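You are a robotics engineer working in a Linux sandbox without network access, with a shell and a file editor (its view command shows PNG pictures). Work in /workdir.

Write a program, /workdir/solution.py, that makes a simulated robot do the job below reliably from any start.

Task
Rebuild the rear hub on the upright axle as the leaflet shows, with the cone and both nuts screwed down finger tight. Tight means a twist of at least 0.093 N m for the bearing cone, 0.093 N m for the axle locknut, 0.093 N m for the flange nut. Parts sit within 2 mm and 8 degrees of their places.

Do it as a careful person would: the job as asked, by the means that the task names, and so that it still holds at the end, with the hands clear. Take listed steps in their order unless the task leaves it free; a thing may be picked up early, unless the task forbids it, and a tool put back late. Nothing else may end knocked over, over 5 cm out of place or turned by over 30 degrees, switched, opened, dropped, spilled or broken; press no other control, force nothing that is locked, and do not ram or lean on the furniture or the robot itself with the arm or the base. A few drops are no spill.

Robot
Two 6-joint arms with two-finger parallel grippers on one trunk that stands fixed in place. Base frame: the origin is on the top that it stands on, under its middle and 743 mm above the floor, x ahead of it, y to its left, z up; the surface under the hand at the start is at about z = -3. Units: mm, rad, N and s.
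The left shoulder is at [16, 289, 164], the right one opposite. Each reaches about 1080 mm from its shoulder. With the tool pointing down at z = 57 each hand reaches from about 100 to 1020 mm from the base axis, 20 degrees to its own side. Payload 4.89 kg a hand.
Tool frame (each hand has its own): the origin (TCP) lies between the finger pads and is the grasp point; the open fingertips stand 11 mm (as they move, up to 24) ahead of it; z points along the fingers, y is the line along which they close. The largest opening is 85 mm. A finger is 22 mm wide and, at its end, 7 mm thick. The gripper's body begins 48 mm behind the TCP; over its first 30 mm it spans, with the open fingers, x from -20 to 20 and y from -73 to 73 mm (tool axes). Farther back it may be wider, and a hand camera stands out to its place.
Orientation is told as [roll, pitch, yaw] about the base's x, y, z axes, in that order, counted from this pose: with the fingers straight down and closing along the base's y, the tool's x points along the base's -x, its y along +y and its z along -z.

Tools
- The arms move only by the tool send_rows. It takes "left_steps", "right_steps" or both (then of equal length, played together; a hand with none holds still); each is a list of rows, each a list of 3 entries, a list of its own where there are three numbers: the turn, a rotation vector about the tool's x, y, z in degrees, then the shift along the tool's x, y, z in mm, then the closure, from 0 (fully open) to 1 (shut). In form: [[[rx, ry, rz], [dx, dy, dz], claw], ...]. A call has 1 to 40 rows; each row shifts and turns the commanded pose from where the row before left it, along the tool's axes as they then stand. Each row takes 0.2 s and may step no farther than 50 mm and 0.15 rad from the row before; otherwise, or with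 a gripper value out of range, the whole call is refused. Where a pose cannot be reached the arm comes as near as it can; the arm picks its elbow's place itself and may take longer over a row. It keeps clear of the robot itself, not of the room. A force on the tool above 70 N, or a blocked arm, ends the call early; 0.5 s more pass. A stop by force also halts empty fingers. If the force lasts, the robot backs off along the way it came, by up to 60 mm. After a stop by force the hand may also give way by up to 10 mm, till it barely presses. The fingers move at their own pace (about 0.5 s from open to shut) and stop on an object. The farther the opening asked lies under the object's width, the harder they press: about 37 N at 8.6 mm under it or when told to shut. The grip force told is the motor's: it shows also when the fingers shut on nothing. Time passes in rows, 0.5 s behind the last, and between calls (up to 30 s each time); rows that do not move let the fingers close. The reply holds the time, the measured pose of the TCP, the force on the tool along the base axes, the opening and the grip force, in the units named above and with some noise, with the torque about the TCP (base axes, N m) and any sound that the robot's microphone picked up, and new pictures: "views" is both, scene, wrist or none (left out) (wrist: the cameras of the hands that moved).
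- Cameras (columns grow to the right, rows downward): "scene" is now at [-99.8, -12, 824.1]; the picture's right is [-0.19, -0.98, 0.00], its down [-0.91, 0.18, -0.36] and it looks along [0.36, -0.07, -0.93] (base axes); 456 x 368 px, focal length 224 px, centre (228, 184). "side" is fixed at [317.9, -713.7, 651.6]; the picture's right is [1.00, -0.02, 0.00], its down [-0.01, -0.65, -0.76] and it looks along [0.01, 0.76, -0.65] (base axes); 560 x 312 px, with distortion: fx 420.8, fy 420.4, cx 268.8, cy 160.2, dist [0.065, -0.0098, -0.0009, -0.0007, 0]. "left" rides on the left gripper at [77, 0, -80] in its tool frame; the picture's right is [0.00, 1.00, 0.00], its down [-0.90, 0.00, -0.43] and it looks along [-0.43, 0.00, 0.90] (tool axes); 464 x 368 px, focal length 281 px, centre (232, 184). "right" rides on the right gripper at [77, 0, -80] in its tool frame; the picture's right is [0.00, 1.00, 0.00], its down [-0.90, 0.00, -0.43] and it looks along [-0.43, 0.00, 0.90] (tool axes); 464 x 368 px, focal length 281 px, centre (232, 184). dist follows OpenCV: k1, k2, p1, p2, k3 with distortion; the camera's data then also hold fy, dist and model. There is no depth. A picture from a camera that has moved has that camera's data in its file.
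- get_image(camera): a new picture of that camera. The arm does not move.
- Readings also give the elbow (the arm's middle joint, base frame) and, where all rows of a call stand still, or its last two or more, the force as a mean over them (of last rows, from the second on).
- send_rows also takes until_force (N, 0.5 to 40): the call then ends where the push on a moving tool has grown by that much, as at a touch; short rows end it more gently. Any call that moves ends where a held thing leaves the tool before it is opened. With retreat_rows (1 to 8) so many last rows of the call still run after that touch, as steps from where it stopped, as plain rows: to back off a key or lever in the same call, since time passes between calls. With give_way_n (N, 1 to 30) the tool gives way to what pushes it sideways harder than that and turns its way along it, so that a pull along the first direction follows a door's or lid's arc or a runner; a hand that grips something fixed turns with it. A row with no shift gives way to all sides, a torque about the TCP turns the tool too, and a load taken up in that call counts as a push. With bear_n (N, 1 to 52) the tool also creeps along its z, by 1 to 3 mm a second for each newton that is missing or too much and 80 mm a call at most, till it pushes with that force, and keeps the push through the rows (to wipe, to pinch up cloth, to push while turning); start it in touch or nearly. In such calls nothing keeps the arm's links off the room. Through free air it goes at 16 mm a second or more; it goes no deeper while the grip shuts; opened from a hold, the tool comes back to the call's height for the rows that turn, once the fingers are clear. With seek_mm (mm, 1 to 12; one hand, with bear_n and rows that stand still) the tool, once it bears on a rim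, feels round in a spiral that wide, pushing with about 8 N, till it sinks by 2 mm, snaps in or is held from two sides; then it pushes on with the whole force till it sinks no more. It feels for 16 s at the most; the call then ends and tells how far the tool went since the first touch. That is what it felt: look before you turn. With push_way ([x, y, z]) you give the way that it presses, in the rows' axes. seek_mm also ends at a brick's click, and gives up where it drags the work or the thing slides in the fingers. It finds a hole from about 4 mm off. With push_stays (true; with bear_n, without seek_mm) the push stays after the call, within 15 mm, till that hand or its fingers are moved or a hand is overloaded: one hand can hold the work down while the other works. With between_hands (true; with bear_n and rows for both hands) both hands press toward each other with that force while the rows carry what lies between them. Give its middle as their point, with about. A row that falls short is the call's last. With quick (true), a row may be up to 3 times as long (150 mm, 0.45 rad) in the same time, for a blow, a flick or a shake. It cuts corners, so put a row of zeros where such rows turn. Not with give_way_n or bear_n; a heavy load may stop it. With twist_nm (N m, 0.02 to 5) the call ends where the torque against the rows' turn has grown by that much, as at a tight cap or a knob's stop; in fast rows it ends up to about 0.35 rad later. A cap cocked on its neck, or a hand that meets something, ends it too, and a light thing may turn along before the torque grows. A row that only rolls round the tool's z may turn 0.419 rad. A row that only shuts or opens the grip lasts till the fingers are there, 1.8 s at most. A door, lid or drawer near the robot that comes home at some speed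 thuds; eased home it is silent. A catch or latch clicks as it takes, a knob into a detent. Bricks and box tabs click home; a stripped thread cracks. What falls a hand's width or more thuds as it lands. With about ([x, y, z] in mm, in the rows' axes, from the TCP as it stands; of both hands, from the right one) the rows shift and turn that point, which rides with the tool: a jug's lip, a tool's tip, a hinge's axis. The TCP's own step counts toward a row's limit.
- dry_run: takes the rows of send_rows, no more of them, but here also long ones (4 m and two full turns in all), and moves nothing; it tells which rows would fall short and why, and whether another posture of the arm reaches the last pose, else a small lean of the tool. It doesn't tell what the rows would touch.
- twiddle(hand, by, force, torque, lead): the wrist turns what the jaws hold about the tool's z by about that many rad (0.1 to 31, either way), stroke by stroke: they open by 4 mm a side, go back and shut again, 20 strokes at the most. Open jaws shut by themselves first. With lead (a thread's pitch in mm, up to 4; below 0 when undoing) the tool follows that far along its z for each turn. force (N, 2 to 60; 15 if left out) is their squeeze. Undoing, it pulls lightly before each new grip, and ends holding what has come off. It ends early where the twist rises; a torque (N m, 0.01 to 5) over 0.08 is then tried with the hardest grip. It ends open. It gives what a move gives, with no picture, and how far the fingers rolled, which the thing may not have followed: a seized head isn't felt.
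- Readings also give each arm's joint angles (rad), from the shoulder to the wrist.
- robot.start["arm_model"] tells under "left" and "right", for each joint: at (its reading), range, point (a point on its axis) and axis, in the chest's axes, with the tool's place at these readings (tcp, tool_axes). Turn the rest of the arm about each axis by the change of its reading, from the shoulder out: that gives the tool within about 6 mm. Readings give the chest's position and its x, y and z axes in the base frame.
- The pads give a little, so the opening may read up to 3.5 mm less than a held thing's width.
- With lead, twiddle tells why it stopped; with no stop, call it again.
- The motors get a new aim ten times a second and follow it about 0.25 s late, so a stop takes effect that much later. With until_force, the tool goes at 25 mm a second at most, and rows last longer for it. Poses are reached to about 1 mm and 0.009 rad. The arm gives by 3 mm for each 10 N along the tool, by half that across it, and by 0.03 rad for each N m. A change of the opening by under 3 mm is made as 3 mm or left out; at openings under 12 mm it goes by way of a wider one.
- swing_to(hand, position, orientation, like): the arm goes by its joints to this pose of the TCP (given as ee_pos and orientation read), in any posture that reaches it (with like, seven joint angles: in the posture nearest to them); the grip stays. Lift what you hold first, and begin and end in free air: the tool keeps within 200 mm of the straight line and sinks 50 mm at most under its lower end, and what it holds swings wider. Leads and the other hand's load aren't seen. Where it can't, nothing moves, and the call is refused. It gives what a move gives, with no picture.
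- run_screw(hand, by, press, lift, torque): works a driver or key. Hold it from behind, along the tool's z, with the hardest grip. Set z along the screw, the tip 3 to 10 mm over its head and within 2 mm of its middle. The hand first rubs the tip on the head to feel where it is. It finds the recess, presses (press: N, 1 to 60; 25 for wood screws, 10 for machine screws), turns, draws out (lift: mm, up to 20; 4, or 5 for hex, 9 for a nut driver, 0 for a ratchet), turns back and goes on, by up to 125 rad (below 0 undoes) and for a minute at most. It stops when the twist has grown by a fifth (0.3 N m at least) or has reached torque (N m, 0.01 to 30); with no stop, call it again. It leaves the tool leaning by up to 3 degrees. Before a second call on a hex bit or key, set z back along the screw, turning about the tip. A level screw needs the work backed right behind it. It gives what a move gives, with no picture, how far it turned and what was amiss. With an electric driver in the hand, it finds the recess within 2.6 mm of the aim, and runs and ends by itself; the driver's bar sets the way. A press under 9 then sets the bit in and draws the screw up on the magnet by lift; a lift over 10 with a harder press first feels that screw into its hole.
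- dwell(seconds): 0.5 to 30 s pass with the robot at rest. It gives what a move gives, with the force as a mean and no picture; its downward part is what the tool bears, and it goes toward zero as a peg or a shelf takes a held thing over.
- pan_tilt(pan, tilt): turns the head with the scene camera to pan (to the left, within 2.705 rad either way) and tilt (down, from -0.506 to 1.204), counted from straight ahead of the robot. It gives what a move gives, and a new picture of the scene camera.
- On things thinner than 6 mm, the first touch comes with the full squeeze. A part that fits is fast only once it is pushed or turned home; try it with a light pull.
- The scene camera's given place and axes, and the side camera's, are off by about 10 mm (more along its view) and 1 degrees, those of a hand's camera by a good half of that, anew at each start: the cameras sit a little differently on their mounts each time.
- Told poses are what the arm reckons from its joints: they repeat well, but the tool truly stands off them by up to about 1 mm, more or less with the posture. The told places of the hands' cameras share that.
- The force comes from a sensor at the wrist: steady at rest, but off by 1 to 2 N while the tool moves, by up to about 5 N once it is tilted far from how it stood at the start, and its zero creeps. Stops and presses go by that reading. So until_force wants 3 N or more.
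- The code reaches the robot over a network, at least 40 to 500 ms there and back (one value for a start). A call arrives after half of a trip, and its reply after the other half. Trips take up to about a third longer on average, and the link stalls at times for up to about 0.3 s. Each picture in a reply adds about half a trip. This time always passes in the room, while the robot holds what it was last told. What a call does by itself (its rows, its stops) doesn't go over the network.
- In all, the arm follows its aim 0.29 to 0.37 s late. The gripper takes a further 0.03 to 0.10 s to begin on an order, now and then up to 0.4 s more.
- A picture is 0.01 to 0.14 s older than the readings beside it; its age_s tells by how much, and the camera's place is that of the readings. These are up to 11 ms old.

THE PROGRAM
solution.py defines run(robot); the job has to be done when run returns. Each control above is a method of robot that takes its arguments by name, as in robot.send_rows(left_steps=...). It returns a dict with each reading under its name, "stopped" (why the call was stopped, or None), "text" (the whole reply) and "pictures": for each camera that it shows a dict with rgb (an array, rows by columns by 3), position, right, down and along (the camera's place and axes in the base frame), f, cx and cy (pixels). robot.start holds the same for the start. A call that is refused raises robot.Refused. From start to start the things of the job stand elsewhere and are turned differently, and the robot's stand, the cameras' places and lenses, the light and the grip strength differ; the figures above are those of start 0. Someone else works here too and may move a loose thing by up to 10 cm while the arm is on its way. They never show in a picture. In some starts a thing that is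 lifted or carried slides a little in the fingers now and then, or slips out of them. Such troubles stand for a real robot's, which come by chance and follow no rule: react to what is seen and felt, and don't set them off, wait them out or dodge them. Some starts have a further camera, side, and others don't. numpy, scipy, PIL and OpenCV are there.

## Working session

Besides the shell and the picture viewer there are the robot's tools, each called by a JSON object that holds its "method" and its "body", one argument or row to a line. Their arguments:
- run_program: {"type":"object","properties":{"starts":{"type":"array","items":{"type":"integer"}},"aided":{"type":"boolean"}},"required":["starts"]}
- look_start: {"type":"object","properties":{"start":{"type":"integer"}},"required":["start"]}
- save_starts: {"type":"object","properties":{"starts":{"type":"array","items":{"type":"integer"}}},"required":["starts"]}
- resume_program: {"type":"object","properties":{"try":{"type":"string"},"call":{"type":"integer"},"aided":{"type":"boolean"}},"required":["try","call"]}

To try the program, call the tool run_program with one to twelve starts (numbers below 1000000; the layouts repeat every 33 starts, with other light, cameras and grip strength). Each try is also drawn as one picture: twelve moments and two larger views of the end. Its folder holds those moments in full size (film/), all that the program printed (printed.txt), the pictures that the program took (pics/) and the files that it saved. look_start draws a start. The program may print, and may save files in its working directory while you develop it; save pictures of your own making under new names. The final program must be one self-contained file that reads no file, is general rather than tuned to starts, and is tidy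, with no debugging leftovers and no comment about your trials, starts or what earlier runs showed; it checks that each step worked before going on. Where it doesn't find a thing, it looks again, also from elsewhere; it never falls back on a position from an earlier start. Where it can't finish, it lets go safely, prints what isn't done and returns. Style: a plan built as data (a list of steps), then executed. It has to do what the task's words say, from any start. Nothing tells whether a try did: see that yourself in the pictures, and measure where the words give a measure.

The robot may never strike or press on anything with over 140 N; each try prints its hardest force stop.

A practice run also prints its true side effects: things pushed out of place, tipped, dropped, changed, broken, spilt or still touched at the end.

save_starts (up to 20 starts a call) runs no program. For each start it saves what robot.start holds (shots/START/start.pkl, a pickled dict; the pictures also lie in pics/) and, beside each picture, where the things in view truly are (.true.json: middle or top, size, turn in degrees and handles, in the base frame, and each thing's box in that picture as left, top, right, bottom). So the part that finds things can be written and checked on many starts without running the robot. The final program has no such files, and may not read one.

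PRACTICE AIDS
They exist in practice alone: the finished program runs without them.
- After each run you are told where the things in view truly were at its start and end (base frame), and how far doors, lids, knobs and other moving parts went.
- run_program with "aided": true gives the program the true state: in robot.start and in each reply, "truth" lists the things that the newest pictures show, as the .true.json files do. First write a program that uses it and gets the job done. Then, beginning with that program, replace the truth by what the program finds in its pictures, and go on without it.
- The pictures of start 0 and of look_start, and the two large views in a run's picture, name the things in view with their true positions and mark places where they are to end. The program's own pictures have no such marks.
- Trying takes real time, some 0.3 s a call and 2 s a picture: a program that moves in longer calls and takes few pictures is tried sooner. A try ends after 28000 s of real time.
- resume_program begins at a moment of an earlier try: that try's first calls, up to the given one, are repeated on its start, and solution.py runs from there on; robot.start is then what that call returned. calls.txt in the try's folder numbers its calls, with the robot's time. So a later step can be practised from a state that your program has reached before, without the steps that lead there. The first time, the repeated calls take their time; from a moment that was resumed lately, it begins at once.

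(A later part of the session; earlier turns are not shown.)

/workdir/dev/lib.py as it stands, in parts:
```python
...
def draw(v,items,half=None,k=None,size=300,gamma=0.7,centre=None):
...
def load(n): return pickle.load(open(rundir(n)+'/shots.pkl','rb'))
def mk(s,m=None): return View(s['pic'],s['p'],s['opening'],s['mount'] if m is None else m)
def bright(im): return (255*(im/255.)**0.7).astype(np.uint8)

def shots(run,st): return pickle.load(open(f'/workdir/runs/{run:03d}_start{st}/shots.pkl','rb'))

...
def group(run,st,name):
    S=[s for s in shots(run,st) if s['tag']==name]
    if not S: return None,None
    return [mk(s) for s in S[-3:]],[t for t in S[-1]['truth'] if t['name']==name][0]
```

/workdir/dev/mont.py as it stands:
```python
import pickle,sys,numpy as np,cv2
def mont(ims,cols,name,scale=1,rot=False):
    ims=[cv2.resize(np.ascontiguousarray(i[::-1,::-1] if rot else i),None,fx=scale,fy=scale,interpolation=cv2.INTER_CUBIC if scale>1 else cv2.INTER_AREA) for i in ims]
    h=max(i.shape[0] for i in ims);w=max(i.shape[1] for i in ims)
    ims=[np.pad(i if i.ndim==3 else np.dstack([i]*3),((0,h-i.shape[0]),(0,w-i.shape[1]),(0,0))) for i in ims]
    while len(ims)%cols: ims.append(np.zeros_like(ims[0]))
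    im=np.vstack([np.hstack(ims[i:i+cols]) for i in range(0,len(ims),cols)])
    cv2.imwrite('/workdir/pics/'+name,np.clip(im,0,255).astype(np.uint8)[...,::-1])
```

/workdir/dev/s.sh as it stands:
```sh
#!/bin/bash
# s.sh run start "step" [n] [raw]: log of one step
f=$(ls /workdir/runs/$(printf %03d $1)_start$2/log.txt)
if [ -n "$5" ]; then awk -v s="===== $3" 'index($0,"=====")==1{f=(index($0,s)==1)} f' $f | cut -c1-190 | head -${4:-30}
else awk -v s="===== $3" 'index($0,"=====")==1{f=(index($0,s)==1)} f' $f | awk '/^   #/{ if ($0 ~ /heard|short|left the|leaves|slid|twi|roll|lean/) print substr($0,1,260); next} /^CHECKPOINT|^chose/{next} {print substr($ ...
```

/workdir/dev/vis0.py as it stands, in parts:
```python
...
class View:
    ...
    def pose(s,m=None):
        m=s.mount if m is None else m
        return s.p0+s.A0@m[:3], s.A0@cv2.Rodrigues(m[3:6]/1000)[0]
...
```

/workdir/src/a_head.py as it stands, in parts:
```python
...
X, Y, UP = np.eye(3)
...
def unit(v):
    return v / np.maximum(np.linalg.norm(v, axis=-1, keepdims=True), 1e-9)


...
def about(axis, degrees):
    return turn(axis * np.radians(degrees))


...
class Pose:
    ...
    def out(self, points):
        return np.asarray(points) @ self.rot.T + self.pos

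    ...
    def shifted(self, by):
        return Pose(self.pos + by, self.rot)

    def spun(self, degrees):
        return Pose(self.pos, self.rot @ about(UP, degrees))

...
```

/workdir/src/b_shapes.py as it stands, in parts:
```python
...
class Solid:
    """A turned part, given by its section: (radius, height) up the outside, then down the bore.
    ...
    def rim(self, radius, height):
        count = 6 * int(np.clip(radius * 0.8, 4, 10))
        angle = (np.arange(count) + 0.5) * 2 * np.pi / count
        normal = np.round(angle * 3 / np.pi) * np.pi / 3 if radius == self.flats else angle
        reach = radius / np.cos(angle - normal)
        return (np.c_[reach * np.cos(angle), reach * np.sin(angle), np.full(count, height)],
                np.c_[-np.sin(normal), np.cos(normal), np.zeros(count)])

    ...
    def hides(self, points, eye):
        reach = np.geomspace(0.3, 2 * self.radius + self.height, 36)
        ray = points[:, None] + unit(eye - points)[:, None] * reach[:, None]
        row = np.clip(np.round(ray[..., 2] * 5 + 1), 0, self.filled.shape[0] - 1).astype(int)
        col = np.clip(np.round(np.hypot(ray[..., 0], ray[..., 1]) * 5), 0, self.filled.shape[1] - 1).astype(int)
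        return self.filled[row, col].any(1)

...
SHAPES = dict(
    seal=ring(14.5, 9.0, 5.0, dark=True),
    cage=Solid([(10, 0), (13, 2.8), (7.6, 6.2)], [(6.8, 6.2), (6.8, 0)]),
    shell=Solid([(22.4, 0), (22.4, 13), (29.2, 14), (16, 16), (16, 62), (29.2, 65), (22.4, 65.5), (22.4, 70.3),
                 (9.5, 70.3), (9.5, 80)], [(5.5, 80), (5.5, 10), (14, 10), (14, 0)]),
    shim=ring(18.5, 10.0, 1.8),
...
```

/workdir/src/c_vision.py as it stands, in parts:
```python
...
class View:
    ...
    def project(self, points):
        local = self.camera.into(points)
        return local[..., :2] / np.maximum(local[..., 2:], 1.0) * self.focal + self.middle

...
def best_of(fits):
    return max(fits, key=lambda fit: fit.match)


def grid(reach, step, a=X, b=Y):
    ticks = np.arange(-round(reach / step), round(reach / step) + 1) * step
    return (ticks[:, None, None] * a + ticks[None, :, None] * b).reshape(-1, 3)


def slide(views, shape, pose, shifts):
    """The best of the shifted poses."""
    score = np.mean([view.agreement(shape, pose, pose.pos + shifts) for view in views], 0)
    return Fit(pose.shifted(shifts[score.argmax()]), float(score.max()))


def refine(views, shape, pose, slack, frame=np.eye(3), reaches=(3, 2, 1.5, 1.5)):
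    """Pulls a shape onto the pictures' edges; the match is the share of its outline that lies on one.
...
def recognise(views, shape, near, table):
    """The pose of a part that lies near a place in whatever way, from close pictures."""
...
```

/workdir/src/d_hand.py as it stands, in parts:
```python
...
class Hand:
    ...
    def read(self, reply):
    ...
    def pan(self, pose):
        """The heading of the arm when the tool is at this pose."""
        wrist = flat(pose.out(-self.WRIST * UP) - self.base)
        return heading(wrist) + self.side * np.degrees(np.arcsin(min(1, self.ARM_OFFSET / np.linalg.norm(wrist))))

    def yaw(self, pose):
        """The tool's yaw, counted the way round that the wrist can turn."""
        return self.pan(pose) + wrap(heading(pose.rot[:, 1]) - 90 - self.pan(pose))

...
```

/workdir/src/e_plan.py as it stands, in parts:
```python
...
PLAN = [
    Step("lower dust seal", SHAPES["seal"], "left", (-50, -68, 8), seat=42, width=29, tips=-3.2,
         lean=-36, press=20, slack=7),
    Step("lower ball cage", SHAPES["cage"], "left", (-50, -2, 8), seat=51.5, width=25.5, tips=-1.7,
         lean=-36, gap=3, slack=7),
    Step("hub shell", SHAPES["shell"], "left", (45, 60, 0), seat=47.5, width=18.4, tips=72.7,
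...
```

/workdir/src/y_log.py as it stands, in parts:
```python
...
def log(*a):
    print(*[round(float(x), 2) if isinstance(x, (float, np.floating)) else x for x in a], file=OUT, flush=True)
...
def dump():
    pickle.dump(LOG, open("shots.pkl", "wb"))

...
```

```bash
cd /workdir && dev/s.sh 27 8 "upper dust" 36 raw | tail -12; cd dev; python3 - <<'P'
from lib import *
ims=[]
for st in (1,3,28,14):
    S=[s for s in shots(27,st) if s['tag']=='lower ball cage']
    for s in S[2:4]+[x for x in S if 30<x['opening']<45][:1]+[x for x in S if 20<x['opening']<30][1:2]:
        v=mk(s); T=[t for t in s['truth'] if t['name']=='ball cage']
        t=min(T,key=lambda t:np.linalg.norm(t['centre']-s['p']))
        ims.append(draw(v,[],half=34,centre=np.array(t['centre'])) if 0 else None)
        c=v.project(np.array(t['centre'])); k=300/76
        M=np.array([[-k,0,k*c[0]+150],[0,-k,k*c[1]+150]]); ims[-1]=bright(np.clip(cv2.warpAffine(v.rgb,M,(300,300),flags=cv2.INTER_CUBIC),0,255))
ims=ims[:8]+ims[-4:]
cv2.imwrite('/tmp/a.png',np.vstack([np.hstack(ims[i:i+4]) for i in (0,4,8)])[...,::-1])
print(t)
P
```

```text
inhand 90 kept [0.1 0.  0. ] 0.48 moved [-1.8 -0.1  2.1] -6 0.53 TRUE off [ 0.  -0.6  0.2] tilt 1 0
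   # 279 l 863.2 [277.2 -18.3 223.9] F [-0.8 -0.4 -0.9] Tz 0.05 o 28.8 20.8
   # 280 l 865.5 [277.5 -17.7 216.1] F [2.8 0.1 0.4] Tz 0.06 o 28.8 20.7
entered [ 0.52  0.96 -4.97]
   # 281 l 866.7 [277.4 -17.6 216.1] F [2.3 0.  0.5] Tz 0.06 o 28.8 20.2
inhand 91 kept [0.2 0.  0. ] 0.49 moved [ 0.2 -0.1 -0.8] -5 0.58 TRUE off [ 0.1 -0.4 -0.1] tilt 1 0
   # 282 l 868.5 [277.4 -17.3 200.9] F [0.7 1.8 2.2] Tz 0.02 o 28.8 21.0
   # 283 l 870.1 [278.  -18.5 186. ] F [2.8 0.6 1.4] Tz 0.03 o 28.8 20.1
   # 284 l 872.6 [277.6 -18.2 180.1] F [-0.5 -0.3 -0.9] Tz 0.03 o 28.8 20.6 stopped in row 10 (left hand): the force on the tool changed by as much as was asked; the commanded pose now lies 
down [0.6  0.46 4.73] [-0.5 -0.3 -0.9]
   # 285 l 885.6 [281.2 -23.3 162.8] F [ 0.5 -1.  -0.5] Tz 0.04 o 28.8 20.7 the left tool went since the first touch: [3.8, -4.8, -16.6] stopped in row 2 (left hand): it sank and bears again
   # 286 l 886.6 [281.2 -23.3 162.8] F [ 0.  -0.7  1.6] Tz 0.03 o 28.8 20.1
{'name': 'ball cage', 'centre': [329.0, 49.0, 215.0], 'size': [26.0, 26.0, 6.0], 'yaw': -135.0, 'tilt': 0, 'foot_top_z': [212.0, 218.0]}
```

View /tmp/a.png

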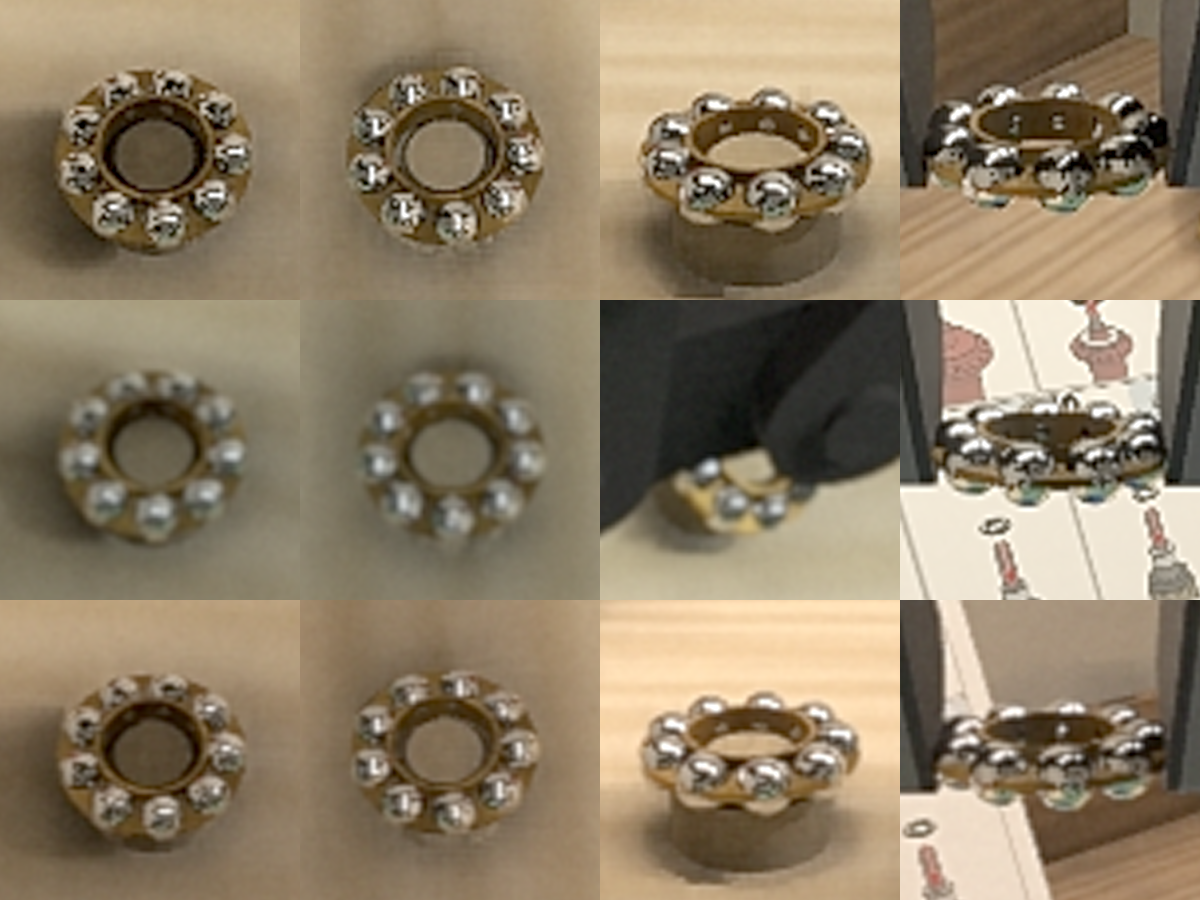

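```bash
cd /workdir/dev; cat > moved.py <<'P'
from lib import *
run=int(sys.argv[1])
for d in sorted(glob.glob(f'../runs/{run:03d}_*')):
    last={}
    for i,s in enumerate(pickle.load(open(d+'/shots.pkl','rb'))):
        for t in s['truth'] or []:
            n=t['name']; c=np.array(t['centre'])
            if n in ('axle stand','nut board','shell board','hub leaflet','club jersey','red towel') or (n in('hub shell','freehub body','bearing cone') and n!=s['tag'] and c[2]<60):
                if n in last and np.linalg.norm(c-last[n][0])>1.8: print(d[12:],n,last[n][0],'->',c,'t',last[n][1],s['t'],s['tag'],'yaw',last[n][2],t['yaw'])
                last[n]=(c,s['t'],t['yaw'])
P
python3 moved.py 27; python3 moved.py 24;  python3 moved.py 23
```

```text
Traceback (most recent call last):
  File "/workdir/dev/moved.py", line 10, in <module>
    last[n]=(c,s['t'],t['yaw'])
                      ~^^^^^^^
KeyError: 'yaw'
Traceback (most recent call last):
  File "/workdir/dev/moved.py", line 10, in <module>
    last[n]=(c,s['t'],t['yaw'])
                      ~^^^^^^^
KeyError: 'yaw'
Traceback (most recent call last):
  File "/workdir/dev/moved.py", line 10, in <module>
    last[n]=(c,s['t'],t['yaw'])
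                      ~^^^^^^^
KeyError: 'yaw'
```

```bash
cd /workdir/dev; sed -i "s/t\['yaw'\]/t.get('yaw')/g" moved.py; python3 moved.py 27; python3 moved.py 24;  python3 moved.py 23
```

```text
start2 axle stand [267. -47.  99.] -> [269. -50.  99.] t 605.3 809.9 bearing cone yaw -98.0 -100.0
start28 bearing cone [ 132. -238.   15.] -> [ 132. -243.   15.] t 780.6 789.4 lower ball cage yaw 139.0 140.0
start28 nut board [ 214. -252.    8.] -> [ 215. -256.    8.] t 780.6 789.4 lower ball cage yaw -96.0 -94.0
start28 bearing cone [ 132. -243.   15.] -> [ 133. -253.   15.] t 821.2 829.1 lower ball cage yaw 140.0 141.0
start28 nut board [ 215. -256.    8.] -> [ 216. -264.    8.] t 821.2 829.1 lower ball cage yaw -94.0 -93.0
start3 hub shell [377. 215.  45.] -> [376. 211.  45.] t 338.3 346.6 lower ball cage yaw -98.0 -96.0
start3 shell board [324. 162.   6.] -> [325. 156.   6.] t 338.3 346.6 lower ball cage yaw -98.0 -96.0
start8 axle stand [277. -19.  97.] -> [259. -24.  97.] t 619.5 825.0 bearing cone yaw -95.0 -91.0
```

```bash
cd /workdir; dev/s.sh 27 8 "bearing" 200 raw | awk '/^entered/{f=1} f' | cut -c1-130 | awk 'NR<38 || NR%4==0'; dev/s.sh 27 2 "bearing" 200 | tail -11
```

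```text
entered [-0.08  0.37 -5.26]
   # 214 l 619.5 [277.5 -18.4 225.8] F [-0.1  0.  -0.8] Tz 0.03 o 16.4 20.8
inhand 84 kept [-0.3 -0.  -0. ] 0.67 moved [-0.3 -0.  -0.1] 0 0.69 TRUE off [-0.4  0.3  0.6] tilt 0 0
   # 215 l 621.3 [277.4 -18.4 210.9] F [-0.9 -0.5 -1.2] Tz 0.03 o 16.4 21.4
   # 216 l 622.9 [277.5 -18.7 197. ] F [-1.1  0.  -1. ] Tz 0.03 o 16.4 20.7
   # 217 l 626.5 [277.3 -18.9 183.8] F [-0.3 -0.3  0.1] Tz 0.02 o 16.4 20.7 stopped in row 15 (left hand): the force on the tool c
down [-0.28 -0.13  4.94] [-0.3 -0.3  0.1]
   # 218 l 627.9 [277.3 -18.9 183.8] F [-0.2 -0.4 -0.2] Tz 0.03 o 27.6 0.1
   # 219 l 629.1 [277.5 -17.8 198.3] F [-0.1  0.4 -1.7] Tz 0.01 o 27.6 0.0
   # 220 l 630.5 [277.5 -17.9 198.2] F [ 0.2 -0.3 -1.7] Tz 0.02 o 12.4 0.0
   # 221 l 633.5 [277.5 -17.9 191.2] F [-0.8 -0.6 -0.8] Tz 0.03 o 12.4 0.1 stopped in row 12 (left hand): the force on the tool ch
felt 4.85 [-0.8 -0.6 -0.8] 12.4
   # 222 l 634.6 [277.7 -18.2 195.2] F [-0.3 -0.1 -1.2] Tz 0.01 o 12.4 0.0
   # 223 l 636.0 [277.7 -18.2 195.2] F [-0.5 -0.4 -0.9] Tz 0.02 o 27.6 0.0
   # 224 l 637.4 [277.3 -19.1 184.3] F [-0.4 -0.4 -0.7] Tz 0.02 o 27.6 0.1
   # 225 l 688.7 [278.1 -19.  182.6] F [-0.3 -0.1 -0.5] Tz 0.02 o 25.2 0.1 fingers rolled: 16.005 strokes: 6
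   # 226 l 689.9 [276.7 -18.5 198.6] F [-0.7 -0.4 -1.2] Tz 0.01 o 25.2 0.1
   # 227 l 691.2 [276.7 -18.6 198.5] F [-0.1 -0.3 -1.3] Tz 0.02 o 12.4 0.2
   # 228 l 695.1 [277.5 -18.8 188.7] F [-0.4 -0.4 -0.5] Tz 0.04 o 12.4 0.0 stopped in row 16 (left hand): the force on the tool ch
felt 2.35 [-0.4 -0.4 -0.5] 12.4
   # 229 l 696.3 [277.5 -18.9 192.6] F [-0.1 -0.4 -1.2] Tz 0.02 o 12.4 0.0
   # 230 l 697.6 [277.5 -18.9 192.6] F [ 0.2 -0.4 -1.1] Tz 0.03 o 27.2 0.1
   # 231 l 699.0 [277.3 -18.8 181.5] F [-0.8 -0.4 -0.8] Tz 0.04 o 27.2 0.0
   # 232 l 745.6 [277.1 -18.7 179.8] F [-0.5 -0.7 -1.6] Tz 0.02 o 25.6 0.0 fingers rolled: 8.727 strokes: 5 stopped: it turns too 
   # 233 l 747.0 [277.3 -18.7 199. ] F [-0.4 -0.6 -1.9] Tz 0.01 o 25.6 0.0
   # 234 l 748.4 [277.3 -18.7 198.9] F [-0.4 -0.4 -1.9] Tz 0.03 o 12.8 0.1
   # 235 l 752.5 [277.  -18.8 187.3] F [-1.  -0.4  0. ] Tz 0.05 o 12.8 0.1 stopped in row 18 (left hand): the force on the tool ch
felt 0.95 [-1.  -0.4  0. ] 12.8
   # 236 l 753.7 [277.1 -18.9 191.1] F [-0.9 -0.7 -1.9] Tz 0.02 o 12.8 0.1
   # 237 l 755.1 [277.1 -18.9 191.1] F [-0.8 -0.4 -2. ] Tz 0.02 o 26.8 0.0
   # 238 l 756.5 [277.3 -17.8 179.2] F [-0.9  0.5 -0.3] Tz 0.04 o 26.8 0.1
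   # 239 l 757.9 [277.5 -18.5 179.5] F [-0.8  0.1 -0.6] Tz 0.04 o 16.4 21.2
   # 240 l 760.6 [277.5 -18.5 179.5] F [-0.8 -0.9 -0.5] Tz 0.11 o 16.8 20.6
   # 241 l 763.4 [277.5 -18.5 179.5] F [-1.7 -0.5 -0.8] Tz 0.08 o 16.4 20.6
   # 242 l 766.2 [277.5 -18.6 179.5] F [-1.1 -0.5 -0.6] Tz 0.05 o 16.4 21.0
   # 243 l 769.0 [277.5 -18.6 179.5] F [-0.2 -0.1 -1.2] Tz 0.11 o 15.9 20.1
   # 244 l 771.8 [277.5 -18.7 179.6] F [-0.6 -0.3 -0.6] Tz 0.11 o 16.4 21.1
   # 247 l 780.3 [277.5 -18.8 179.6] F [ 0.4 -0.3 -0.9] Tz 0.11 o 16.4 20.6
   # 251 l 791.4 [277.  -19.1 179.7] F [ 5.9  7.8 -1.9] Tz 0.12 o 16.4 20.9
   # 255 l 802.5 [259.5 -35.3 185.9] F [14.4 12.7 12.2] Tz 0.09 o 16.4 20.7
   # 259 l 813.6 [238.2 -50.3 191.8] F [17.5 14.3 27.7] Tz 0.18 o 17.2 20.6
   # 262 l 821.7 [232.1 -52.1 191.2] F [ 8.8  8.7 -0.7] Tz 0.05 o 29.6 5.6
inhand 83 kept [-0.2  0.  -0. ] 0.63 moved [-0.5  0.   0.3] 2 0.65 TRUE off [ 0.5 -0.1  0.2] tilt 0 0
entered [-0.06 -0.22 -5.09]
inhand 84 kept [-0.1 -0.  -0. ] 0.61 moved [-0.2  0.   0.2] 3 0.63 TRUE off [1.1 0.2 0.1] tilt 0 0
down [-0.03 -0.02  5.01] [ 0.7 -0.4  0.6]
felt 5.24 [ 0.4 -0.2  0.7] 12.5
   # 220 l 675.0 [267.1 -46.9 183.3] F [ 0.2 -0.2 -0.3] Tz 0.01 o 25.3 0.0 fingers rolled: 16.005 strokes: 6
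felt 2.74 [ 0.4 -0.6  0.4] 12.5
   # 227 l 730.7 [267.1 -46.6 182.7] F [ 0.4 -0.3  0. ] Tz 0.01 o 25.3 0.1 fingers rolled: 8.622 strokes: 5 stopped: the twist at the wrist rose to the torque asked for
felt 1.14 [ 0.5 -0.5  0.2] 12.5
twists [0.16 0.13 0.08 0.06 0.05 0.09 0.12 0.12 0.1  0.1  0.03 0.07 0.13 0.18 0.14 0.09 0.09 0.03 0.07 0.03 0.05 0.03] 0.02 33.2
   T bearing cone [  2.01  -2.98 158.14] 0 -48.0 [149.14 167.14]
```

```bash
cd /workdir; grep "# 23[2] \|# 25[01] " runs/027_start8/log.txt | cut -c60-420; dev/s.sh 27 8 "bearing" 200 raw | grep chose; dev/s.sh 27 2 "bearing" 200 raw | grep "chose\|short" | cut -c1-200;  grep -h "short" runs/027_*/log.txt | grep -o "(row.*" | sed 's/[0-9.]\+/N/g' | cut -c1-80 | sort | uniq -c; grep -h "leant" runs/027_*/log.txt | cut -c1-200 | head -5; for s in 1 14 15 27; do grep -A2 "^blocked" runs/027_start$s/log.txt | cut -c1-230 | sed 's/F \[.*o /o /'; done
```

```text
0.02 o 25.6 0.0 fingers rolled: 8.727 strokes: 5 stopped: it turns too hard, or the strokes slip, at about 0.16 N m
0.13 o 15.9 20.7
0.12 o 16.4 20.9
chose -60.0 0.0 0.5 0.56 0.56
chose 40.0 0.0 0.5 0.59 0.59
chose 120.0 0.0 0.5 0.62 0.62
chose -57.39 0.0 0.0 0.06 0.06
chose -0.0 0.19 0 0.79 0.79
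chose -20.0 0.0 0.5 0.52 0.52
chose 60.0 0.0 0.51 0.6 0.6
chose -120.0 0.0 0.5 0.62 0.62
chose -33.46 0.0 0.0 0.03 0.03
chose -0.0 0.03 0 0.76 0.76
     24 (row N: the arm would meet the other arm; short by N mm and N rad)
blocked [ 0.51 -0.99 -1.79]
   # 301 l 894.1 [276.8 -23.2 182.8] o sides; the command
entered [  1.16  -1.19 -34.49]
--
blocked [ 0.27 -0.69 -1.86]
   # 353 l 997.8 [276.3 -23.4 191. ] o sides; the commande
entered [  0.99  -1.29 -21.36]
--
blocked [ 0.71 -0.93 -1.5 ]
   # 462 l 1385.3 [276.1 -23.3 212.8] o sides; the command
entered [ 0.81 -1.29 -8.5 ]
blocked [-0.05 -0.11 -1.86]
   # 468 l 1362.1 [330.4  49.9 210.6] o sides; the command
entered [-0.06 -0.15 -8.86]
blocked [ 0.18 -0.43 -1.86]
   # 337 l 1057.8 [331.9  10.5 188.4] o sides; the commanded
entered [  1.22   0.11 -31.27]
blocked [ 0.21  0.01 -1.5 ]
   # 488 l 1457.5 [269.3 -57.7 212.3] o sides; the comma
entered [-0.02  0.29 -8.1 ]
```

```bash
cd /workdir/dev; grep "# 25[2345] " ../runs/027_start8/log.txt | cut -c1-420; python3 - <<'P'
from lib import *
s0=pickle.load(open('../shots/0/start.pkl','rb'))
class R: start=s0
H={n:Hand(R,n) for n in ('left','right')}
for st in (8,2,1,3,11,13,14,15,16,27):
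    S=shots(27,st); out=[]
    for tag in ('bearing cone','axle locknut','flange nut'):
        x=[s for s in S if s['tag']==tag]
        if x: v=mk(x[-1]); h=H[x[-1]['hand']]; out+=[(h.name[0],round(h.yaw(v.tool)),round(h.yaw(v.tool)-h.pan(v.tool)))]
    print(st,out)
P
```

```text
   # 252 l 794.2 [273.9 -22.7 181.6] F [11.6 10.8  3. ] Tz 0.04 o 16.4 20.1
   # 253 l 797.0 [268.6 -28.  184.5] F [13.4 12.5  8.9] Tz 0.06 o 16.4 20.3
   # 254 l 799.7 [264.8 -31.1 185.4] F [14.5 13.2 11.7] Tz 0.08 o 16.4 20.3
   # 255 l 802.5 [259.5 -35.3 185.9] F [14.4 12.7 12.2] Tz 0.09 o 16.4 20.7
8 [('l', -237, -176)]
2 [('l', -230, -176)]
1 [('l', -225, -176), ('l', -86, -38), ('l', -139, -91)]
3 [('l', -176, -127), ('l', -142, -93), ('l', -139, -91)]
11 [('l', -158, -109), ('l', -147, -98), ('l', -142, -93)]
13 [('r', -108, -163), ('l', -46, -7), ('l', -47, -9)]
14 [('l', -195, -158), ('l', -27, 10), ('l', -22, 15)]
15 [('l', -217, -175), ('l', -142, -101), ('l', -139, -98)]
16 [('l', -142, -97), ('l', -141, -97), ('l', -139, -94)]
27 [('r', 22, -19), ('l', -143, -91), ('l', -140, -88)]
```

```bash
cd /workdir/dev; cat > v5.py <<'P'
from lib import *
import re
END=Solid([(4.75, 0), (4.75, 13.3), (4.05, 14)], [(0, 14), (0, 0)])
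END.rims=[c[END.rims[0][:,2]>1] for c in END.rims]
ims=[]
for st in (1,2,14,15,27,11):
    S=shots(27,st); L=open(f'../runs/027_start{st}/log.txt').read()
    tips=[np.array(x.split(),float) for x in re.findall(r'^axle \[(.*?)\]',L,re.M)]
    print('start',st,tips)
    for step in PLAN[5:]:
        if '===== '+step.name not in L: continue
        sec=L.split('===== '+step.name)[1].split('=====')[0]
        idx=re.findall(r'^inhand (\d+) kept (\[.*?\])',sec,re.M); ent=re.findall(r'^(?:blocked|entered) \[.*',sec,re.M)
        s=S[int(idx[1][0])]; v=mk(s); tip=tips[s['hand']=='right']
        f=slide([v],END,Pose(tip-14*UP),grid(4,0.4)); f=refine([v],END,f.pose,[2,2,0,0,0,0],reaches=(2,1.5,1.5))
        print('  ',step.name[:12].ljust(12),(f.pose.out(14*UP)-tip)[:2],round(f.match,2),idx[1][1],ent[-1] if len(ent)>1 else '')
        if st in(1,15) and step in PLAN[7:13]: ims.append(draw(v,[(END,f.pose)],half=45,size=220))
cv2.imwrite('/tmp/a.png',np.vstack([np.hstack(ims[:6]),np.hstack(ims[6:12])])[...,::-1])
P
python3 v5.py
```

```text
start 1 [array([275.13, -22.01, 192.85]), array([274.15, -21.96, 192.54])]
   upper ball c [ 1.01 -0.45] 0.36 [-0.2 -0.1 -0. ] 
   bearing cone [ 0.04 -0.24] 0.49 [-0. -0. -0.] 
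   upper dust s [-3.44 -1.03] 0.38 [ 0.1  0.  -0. ] 
   axle spacer  [ 0.67 -1.22] 0.59 [ 0.  0. -0.] entered [  1.16  -1.19 -34.49]
   first thin w [ 0.53 -1.2 ] 0.6 [-0.1  0.1 -0. ] 
   second thin  [ 0.55 -1.35] 0.57 [-0.1  0.1 -0. ] entered [  0.99  -1.29 -21.36]
   axle locknut [ 0.61 -1.19] 0.42 [-0.1  0.1 -0. ] 
   serrated was [-2.99 -1.1 ] 0.37 [-0.1  0.  -0. ] 
   flange nut   [-0.32 -1.27] 0.4 [0.1 0.  0. ] entered [ 0.81 -1.29 -8.5 ]
start 2 [array([266.99, -47.02, 199.06]), array([267.68, -47.21, 199.33])]
   upper ball c [-0.63  0.29] 0.56 [-0.   0.1 -0. ] 
   bearing cone [0.05 0.17] 0.65 [-0.2  0.  -0. ] 
   upper dust s [-2.96 -2.48] 0.42 [0.1 0.1 0. ] 
   axle spacer  [ 1.54 -2.45] 0.66 [-0.2 -0.1 -0. ] entered [  0.55  -2.38 -34.64]
   first thin w [ 1.65 -2.46] 0.62 [ 0.3 -0.1  0. ] entered [ 0.28 -1.88 -5.01]
start 14 [array([330.04,  49.67, 191.9 ]), array([329.57,  49.93, 191.69])]
   upper ball c [-2.1  -0.09] 0.45 [-0.  -0.1  0. ] 
   bearing cone [-0.06 -0.06] 0.56 [ 0.1  0.  -0. ] 
   upper dust s [-2.71 -0.3 ] 0.4 [ 0.3 -0.   0. ] 
   axle spacer  [-0.06 -0.1 ] 0.63 [-0.1 -0.  -0. ] 
   first thin w [-0.02 -0.09] 0.62 [ 0.2 -0.   0. ] 
   second thin  [-0.02 -0.07] 0.56 [ 0.3 -0.   0. ] 
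   axle locknut [-0.31 -0.07] 0.55 [0.1 0.  0. ] 
   serrated was [-1.49 -0.02] 0.44 [ 0.1 -0.   0. ] 
   flange nut   [-0.68  0.01] 0.41 [-0.2 -0.  -0. ] entered [-0.06 -0.15 -8.86]
start 15 [array([330.13,  10.09, 199.85]), array([330.22,  10.1 , 199.58])]
   upper ball c [-2.59  0.09] 0.48 [0.1 0.  0. ] 
   bearing cone [-0.61 -0.05] 0.56 [0.1 0.  0. ] 
   upper dust s [-3.28  0.23] 0.4 [ 0.2 -0.   0. ] 
   axle spacer  [-0.31 -0.03] 0.63 [ 0.2 -0.   0. ] 
   first thin w [-0.29  0.16] 0.63 [0.2 0.1 0. ] entered [  1.22   0.11 -31.27]
   second thin  [-0.22  0.  ] 0.61 [0.3 0.  0. ] 
   axle locknut [-0.22 -0.05] 0.6 [0.1 0.  0. ] 
   serrated was [-0.77  0.05] 0.46 [-0.2 -0.  -0. ] 
   flange nut   [0.17 0.22] 0.44 [-0.1 -0.  -0. ] 
start 27 [array([268.83, -57.91, 192.8 ]), array([268.27, -57.28, 192.77])]
   upper ball c [-0.37  0.04] 0.44 [-0.1 -0.  -0. ] 
   bearing cone [ 0.16 -0.33] 0.58 [-0.5 -0.1 -0. ] 
   upper dust s [-2.05 -0.09] 0.39 [ 0.2 -0.1  0. ] 
   axle spacer  [-0.1   0.16] 0.55 [-0.2 -0.  -0. ] 
   first thin w [-0.33  0.14] 0.57 [ 0.1  0.1 -0. ] 
   second thin  [-0.25  0.44] 0.59 [0.1 0.  0. ] 
   axle locknut [-0.16  0.27] 0.47 [0.1 0.  0. ] 
   serrated was [-1.13  0.15] 0.41 [ 0.1 -0.   0. ] 
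   flange nut   [-1.32  0.5 ] 0.43 [ 0.2 -0.   0. ] entered [-0.02  0.29 -8.1 ]
start 11 [array([290.14, -46.74, 194.01]), array([290.11, -46.87, 194.7 ])]
   upper ball c [-2.86  0.22] 0.41 [-0.1  0.  -0. ] 
   bearing cone [0.2  0.43] 0.54 [-0.1 -0.  -0. ] 
   upper dust s [-3.24  0.37] 0.37 [ 0.1  0.  -0. ] 
   axle spacer  [-0.26  0.15] 0.62 [-0.1  0.  -0. ] 
   first thin w [-0.07  0.17] 0.61 [0.2 0.  0. ] 
   second thin  [-0.48  0.26] 0.51 [ 0.1  0.1 -0. ] 
   axle locknut [0.13 0.15] 0.43 [ 0.1 -0.   0. ] 
   serrated was [-0.97  0.28] 0.38 [0.2 0.1 0. ] 
   flange nut   [-0.29  0.38] 0.4 [ 0.2 -0.   0. ] 
```

View /tmp/a.png

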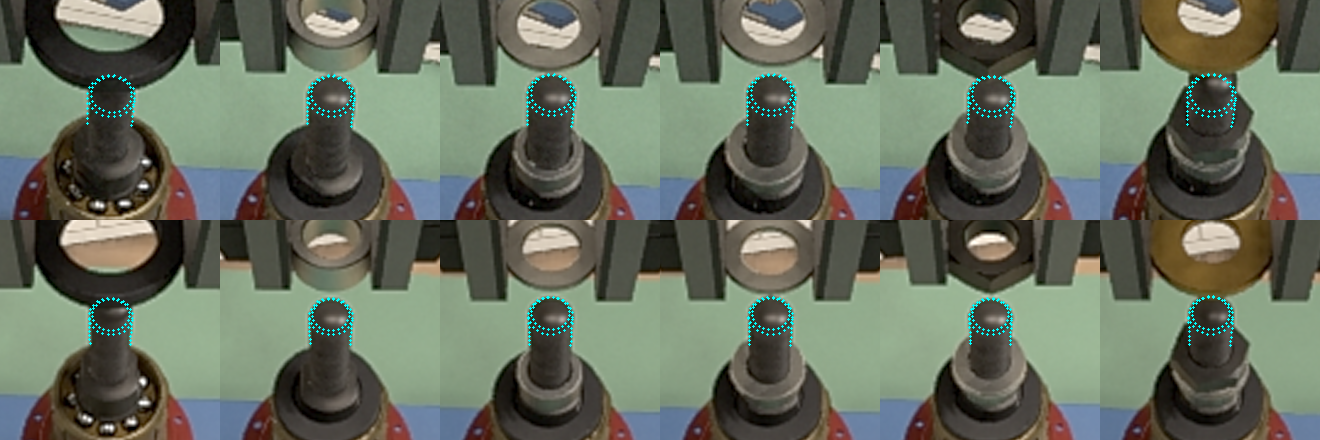

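```bash
cd /workdir/dev; python3 - <<'P'
from lib import *
S=[s for s in shots(27,13) if s['tag']=='bearing cone']
ims=[bright(s['pic']['rgb']) for s in S[1:4]]
for s in S[:4]: print(s['p'],s['pic']['position'],s['opening'])
s0=pickle.load(open('../shots/0/start.pkl','rb')); p=s0['pictures']['scene']
im=bright(p['rgb']).copy(); R=np.array([p[k] for k in('right','down','along')])
def pr(x): l=R@(np.array(x,float)-p['position']); return tuple((l[:2]/l[2]*p['f']+[p['cx'],p['cy']]).round().astype(int))
im=cv2.resize(im,None,fx=3,fy=3,interpolation=cv2.INTER_CUBIC)
for x in (-100,-50,0,50,100):
  for y in (-400,-300,-50,0,50,300,400): cv2.circle(im,tuple(int(3*c+1) for c in pr((x,y,0))),2,(255,255,0),-1)
cv2.imwrite('/tmp/a.png',np.vstack([np.hstack(ims)[:,:1368],im[400:1000]])[...,::-1])
P
```

```text
[100.  -33.4  59. ] [ 24.7 -34.  138. ] 85.1
[100.1 -33.3  58.6] [  87.5 -107.8  137.4] 85.1
[100.  -33.3  58.9] [ 86.4  40.8 137.8] 85.1
[ 99.3 -32.5  43.5] [ 34.9   6.4 122.5] 29.7
```

View /tmp/a.png

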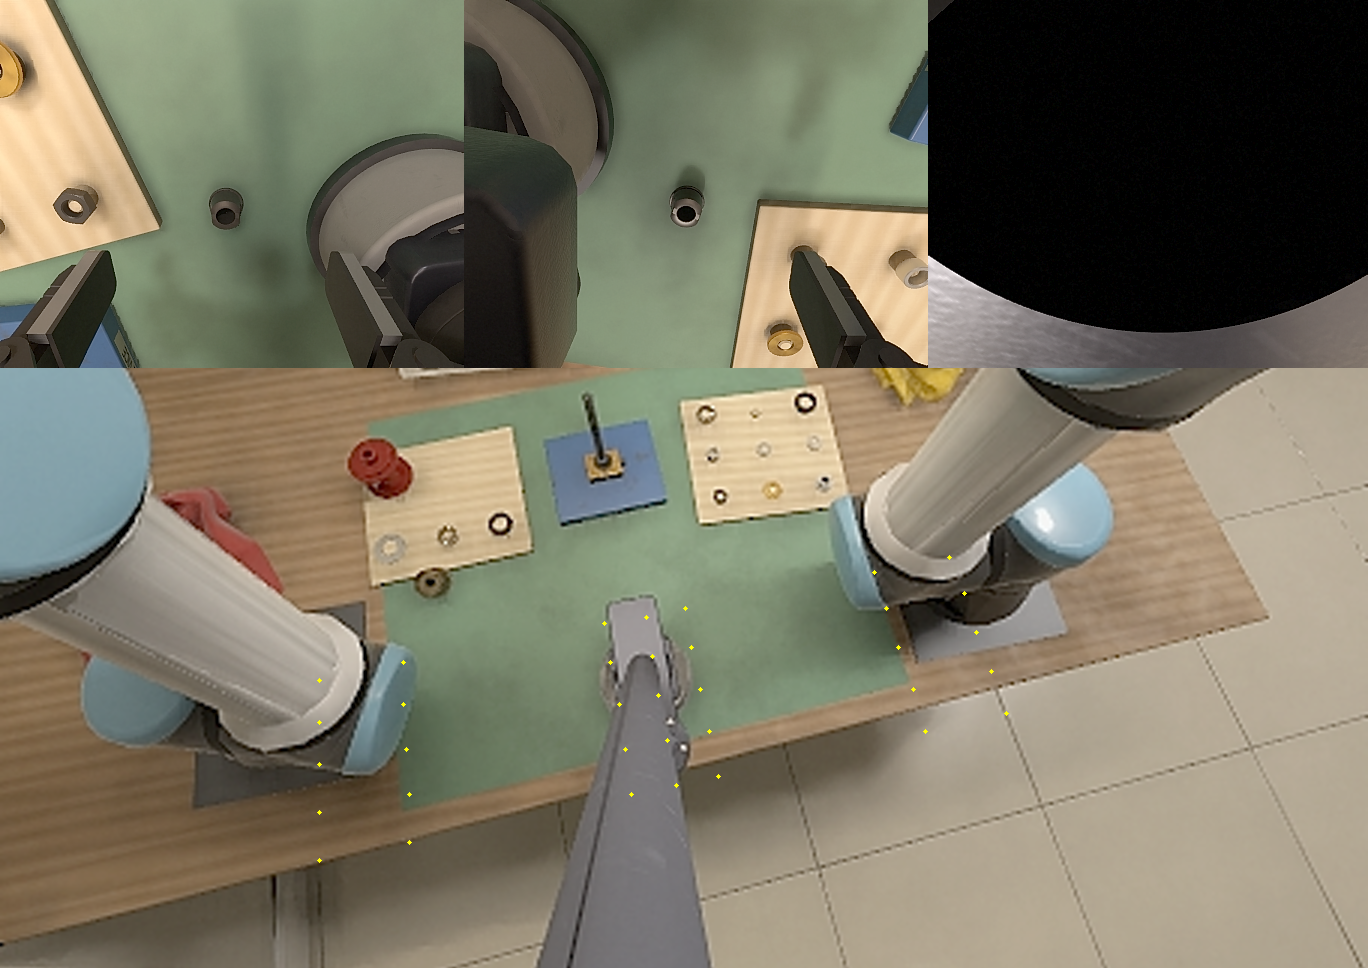

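```bash
cd /workdir/dev; cat > v6.py <<'P'
from lib import *
sets=[];empty=[]
for st in (0,1,2,3,8,11,13,14,15,16,27,28):
    A=shots(27,st)
    for tag in ('lower ball cage','upper ball cage'):
        S=[s for s in A if s['tag']==tag]
        if not S: continue
        t=min((t for t in S[2]['truth'] if t['name']=='ball cage'),key=lambda t:np.linalg.norm(t['centre']-S[2]['p']))
        sets.append(([mk(s) for s in S[2:4]],np.array(t['centre'])))
pickle.dump(sets,open('/tmp/cage.pkl','wb'))
def ev(sh):
    r=[refine(v,sh,slide(v,sh,Pose(c-sh.centre),grid(1,0.5)).pose,[2,2,1,0,0,0]) for v,c in sets]
    m=[f.match for f in r]; o=np.array([f.pose.out(sh.centre)-c for f,(v,c) in zip(r,sets)])
    return np.round([min(m),np.mean(m)],3),o.mean(0),o.std(0)
print(ev(SHAPES['cage']))
for h in (2.2,2.8,3.4):
  for top in (4.4,5,5.6):
    for lo in (0.6,1.4):
      sh=Solid([(7,lo),(13,h),(7,h+0.1),(7,top)],[(6.8,top),(6.8,lo)]); 
      sh.rims=[np.vstack(c) for c in zip(sh.rim(13,h),sh.rim(6.8,top),sh.rim(6.8,lo))]
      print(h,top,lo,*ev(sh))
P
python3 v6.py
```

```text
(array([0.42, 0.51]), array([-0.17, -0.02,  0.47]), array([0.54, 0.42, 0.33]))
2.2 4.4 0.6 [0.44 0.56] [-0.18 -0.05  0.85] [0.57 0.41 0.41]
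2.2 4.4 1.4 [0.38 0.56] [-0.11 -0.03  0.84] [0.6  0.42 0.46]
2.2 5 0.6 [0.46 0.57] [-0.19 -0.05  0.78] [0.56 0.41 0.39]
2.2 5 1.4 [0.45 0.56] [-0.19 -0.05  0.9 ] [0.56 0.41 0.41]
2.2 5.6 0.6 [0.43 0.56] [-0.2  -0.05  0.62] [0.56 0.42 0.37]
2.2 5.6 1.4 [0.42 0.54] [-0.2  -0.05  0.71] [0.57 0.41 0.4 ]
2.8 4.4 0.6 [0.42 0.55] [-0.2  -0.05  0.47] [0.58 0.42 0.39]
2.8 4.4 1.4 [0.39 0.54] [-0.18 -0.04  0.58] [0.58 0.42 0.43]
2.8 5 0.6 [0.44 0.57] [-0.19 -0.05  0.53] [0.57 0.42 0.4 ]
2.8 5 1.4 [0.43 0.56] [-0.19 -0.05  0.62] [0.57 0.42 0.42]
2.8 5.6 0.6 [0.49 0.59] [-0.2  -0.06  0.52] [0.57 0.42 0.4 ]
2.8 5.6 1.4 [0.45 0.57] [-0.2  -0.06  0.55] [0.56 0.41 0.42]
3.4 4.4 0.6 [0.43 0.53] [-0.2  -0.06 -0.08] [0.58 0.43 0.39]
3.4 4.4 1.4 [0.39 0.5 ] [-0.2  -0.06 -0.02] [0.58 0.42 0.42]
3.4 5 0.6 [0.46 0.57] [-0.2  -0.05  0.2 ] [0.58 0.43 0.39]
3.4 5 1.4 [0.41 0.54] [-0.2  -0.05  0.24] [0.58 0.42 0.41]
3.4 5.6 0.6 [0.47 0.6 ] [-0.2  -0.05  0.31] [0.57 0.42 0.4 ]
3.4 5.6 1.4 [0.44 0.57] [-0.21 -0.05  0.29] [0.58 0.42 0.41]
```

```bash
cd /workdir/dev; cat > v6.py <<'P'
from lib import *
sets=pickle.load(open('/tmp/cage.pkl','rb'))
class Cage(Solid):
    def __init__(s,o,b,R,r): super().__init__(o,b); s.R,s.r=R,r
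    def outline(self,eye):
        mids=np.array([about(UP,40*i)@[self.R,0,3.1] for i in range(9)])
        a=unit(np.cross(eye,UP)); b=unit(np.cross(a,eye)); t=np.linspace(0,2*np.pi,8,endpoint=False)[:,None]
        p=(mids[:,None]+self.r*(a*np.cos(t)+b*np.sin(t))).reshape(-1,3); tg=np.tile(b*np.cos(t)-a*np.sin(t),(9,1))
        p,tg=np.vstack([p,self.rims[0]]),np.vstack([tg,self.rims[1]])
        seen=~self.hides(p,eye); return p[seen],tg[seen]
def ev(sh,show=False):
    r=[best_of(refine(v,sh,Pose(c-[0,0,3.0]).spun(sp),[1,1,1,0,0,4],reaches=(2,1.5,1.5)) for sp in range(0,40,8)) for v,c in sets]
    m=[f.match for f in r]; o=np.array([f.pose.out([0,0,3.1])-c for f,(v,c) in zip(r,sets)])
    if show: cv2.imwrite('/tmp/a.png',np.hstack([draw(sets[i][0][0],[(sh,r[i].pose)],size=320) for i in (1,2,5,6)])[...,::-1])
    return np.round([min(m),np.mean(m)],3),o.mean(0),o.std(0)
for R in (9.6,10):
  for r in (2.8,3.1):
      sh=Cage([(6.9,0.6),(6.9,2.4),(13,3),(6.9,3.1),(6.9,5.6)],[(6.0,5.6),(6.0,0.6)],R,r); 
      sh=Cage([(7.4,0.6),(7.4,2.4),(13,2.4),(13,3),(7.4,3.1),(7.4,5.6)],[(6.8,5.6),(6.8,0.6)],R,r); 
      sh.rims=[np.vstack(c) for c in zip(sh.rim(13,3),sh.rim(6.8,5.6),sh.rim(6.8,0.6))]
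      print(R,r,*ev(sh,True))
P
python3 v6.py
```

```text
9.6 2.8 [0.31 0.53] [-0.23 -0.02  0.65] [0.46 0.39 0.35]
9.6 3.1 [0.31 0.52] [-0.2  -0.02  0.62] [0.46 0.39 0.37]
10 2.8 [0.29 0.55] [-0.26 -0.04  0.69] [0.45 0.39 0.38]
10 3.1 [0.31 0.54] [-0.24 -0.04  0.61] [0.46 0.38 0.34]
```

View /tmp/a.png

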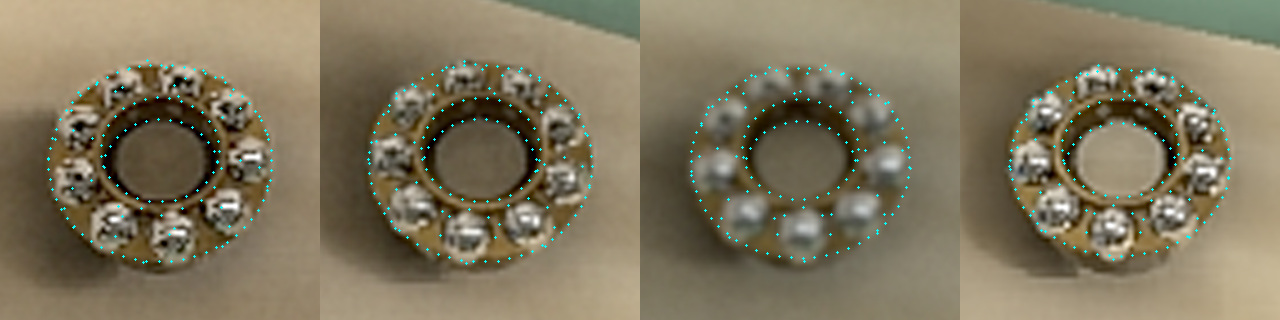

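```bash
cd /workdir/dev; cat > v6.py <<'P'
from lib import *
sets=pickle.load(open('/tmp/cage.pkl','rb'))
def ev(sh):
    r=[refine(v,sh,slide(v,sh,Pose(c-3*UP),grid(1,0.5)).pose,[2,2,1,0,0,0]) for v,c in sets]
    m=[f.match for f in r]; o=np.array([f.pose.out(3*UP)-c for f,(v,c) in zip(r,sets)])
    return np.round([min(m),np.mean(m)],3),o.mean(0),o.std(0)
for R in (12.7,13):
  for b in (6.2,6.5):
    for lo,top in ((0,6.2),(0.5,5.7)):
      print(R,b,lo,*ev(Solid([(b,lo),(R,3.1),(b,top)],[])))
ims=[];C=[]
for run,st,name in ((23,26,'bearing cone'),(23,27,'bearing cone'),(23,22,'bearing cone'),(23,0,'bearing cone')):
    v,t=group(run,st,name); f=recognise(v,SHAPES['cone'],np.array(t['centre']),t['foot_top_z'][0]); print(f.match,f.pose.tilt)
    if st in(26,27): ims.append(np.hstack([draw(x,[(SHAPES['cone'],f.pose)],size=210,gamma=0.5) for x in v]+[draw(x,[(SHAPES['cone'],f.pose.shifted(99*X))],size=210,gamma=0.5,half=28,centre=f.pose.out(9*UP)) for x in v]))
cv2.imwrite('/tmp/a.png',np.vstack(ims)[...,::-1])
P
python3 v6.py
```

```text
12.7 6.2 0 [0.41 0.49] [-0.1   0.05  1.08] [0.57 0.44 0.3 ]
12.7 6.2 0.5 [0.41 0.49] [-0.02  0.1   1.03] [0.56 0.4  0.34]
12.7 6.5 0 [0.46 0.53] [-0.17 -0.01  0.86] [0.56 0.45 0.33]
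12.7 6.5 0.5 [0.45 0.53] [-0.1   0.07  0.87] [0.58 0.44 0.34]
13 6.2 0 [0.46 0.55] [-0.15 -0.04  0.9 ] [0.58 0.42 0.42]
13 6.2 0.5 [0.47 0.56] [-0.14 -0.03  0.94] [0.59 0.43 0.41]
13 6.5 0 [0.5  0.59] [-0.16 -0.05  0.74] [0.58 0.42 0.43]
13 6.5 0.5 [0.5  0.59] [-0.15 -0.02  0.82] [0.58 0.43 0.42]
0.4205059738766568 94.3034012599946
0.4452642428023076 93.6712176583066
0.6359573247719991 179.00814261778686
0.6816171365672825 0.44852390396487957
```

View /tmp/a.png

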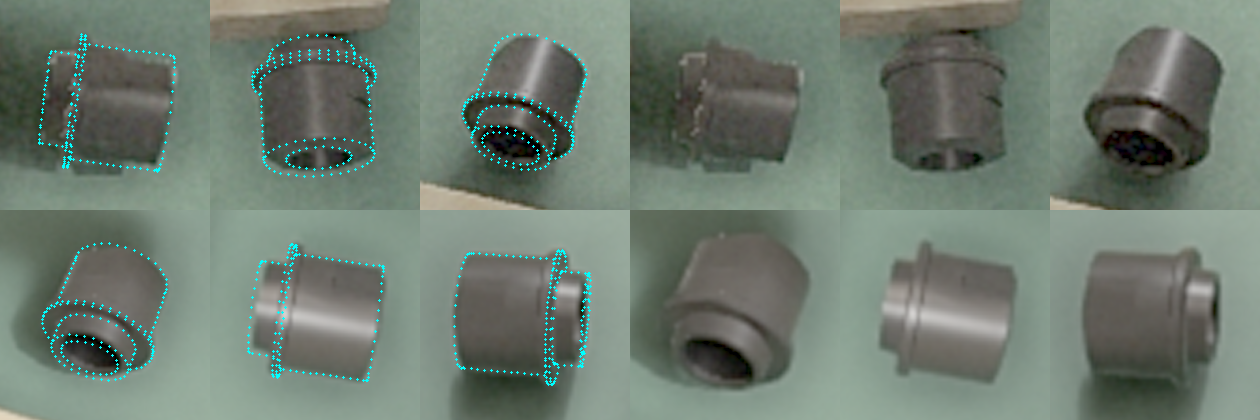

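```bash
cd /workdir/dev; cat > v6.py <<'P'
from lib import *
D=[]
for run,st in ((23,26),(23,27),(23,22),(23,0),(23,8)):
    v,t=group(run,st,'bearing cone'); f=recognise(v,SHAPES['cone'],np.array(t['centre']),t['foot_top_z'][0]); D.append((v,f.pose))
S=shots(24,22)
for i in (93,112):
    v=[mk(s) for s in S[i:i+3]]; f=recognise(v,SHAPES['cone'],np.array([141,-150,1.]),-8); D.append((v,f.pose))
def mkc(p):
    rn,hn,rf,hf,rb,H,b=p
    return Solid([(rn,0),(rn,hn),(rf,hn),(rb,hf),(rb,H)],[(b,H),(b,0)])
def ev(p):
    sh=mkc(p); return [refine(v,sh,q,[1,1,1,4,4,4],reaches=(2,1.5,1.5)) for v,q in D]
p=np.array([6.5,3,9.8,4.2,8.5,17,5]); best=np.mean([f.match for f in ev(p)]); print(best)
for d in (0.4,0.4,0.2,0.2):
  for i in range(7):
    for s in (d,-d):
        q=p.copy(); q[i]+=s; m=np.mean([f.match for f in ev(q)])
        if m>best+0.002: best,p=m,q
print(p,best,[(round(f.match,2),round(f.pose.tilt)) for f in ev(p)])
P
python3 v6.py
```

```text
0.5799259949368433
[ 6.5  3.2  9.8  4.2  8.5 17.   5. ] 0.5873784756527816 [(0.44, 97), (0.51, 97), (0.62, 179), (0.7, 1), (0.7, 0), (0.57, 98), (0.57, 97)]
```

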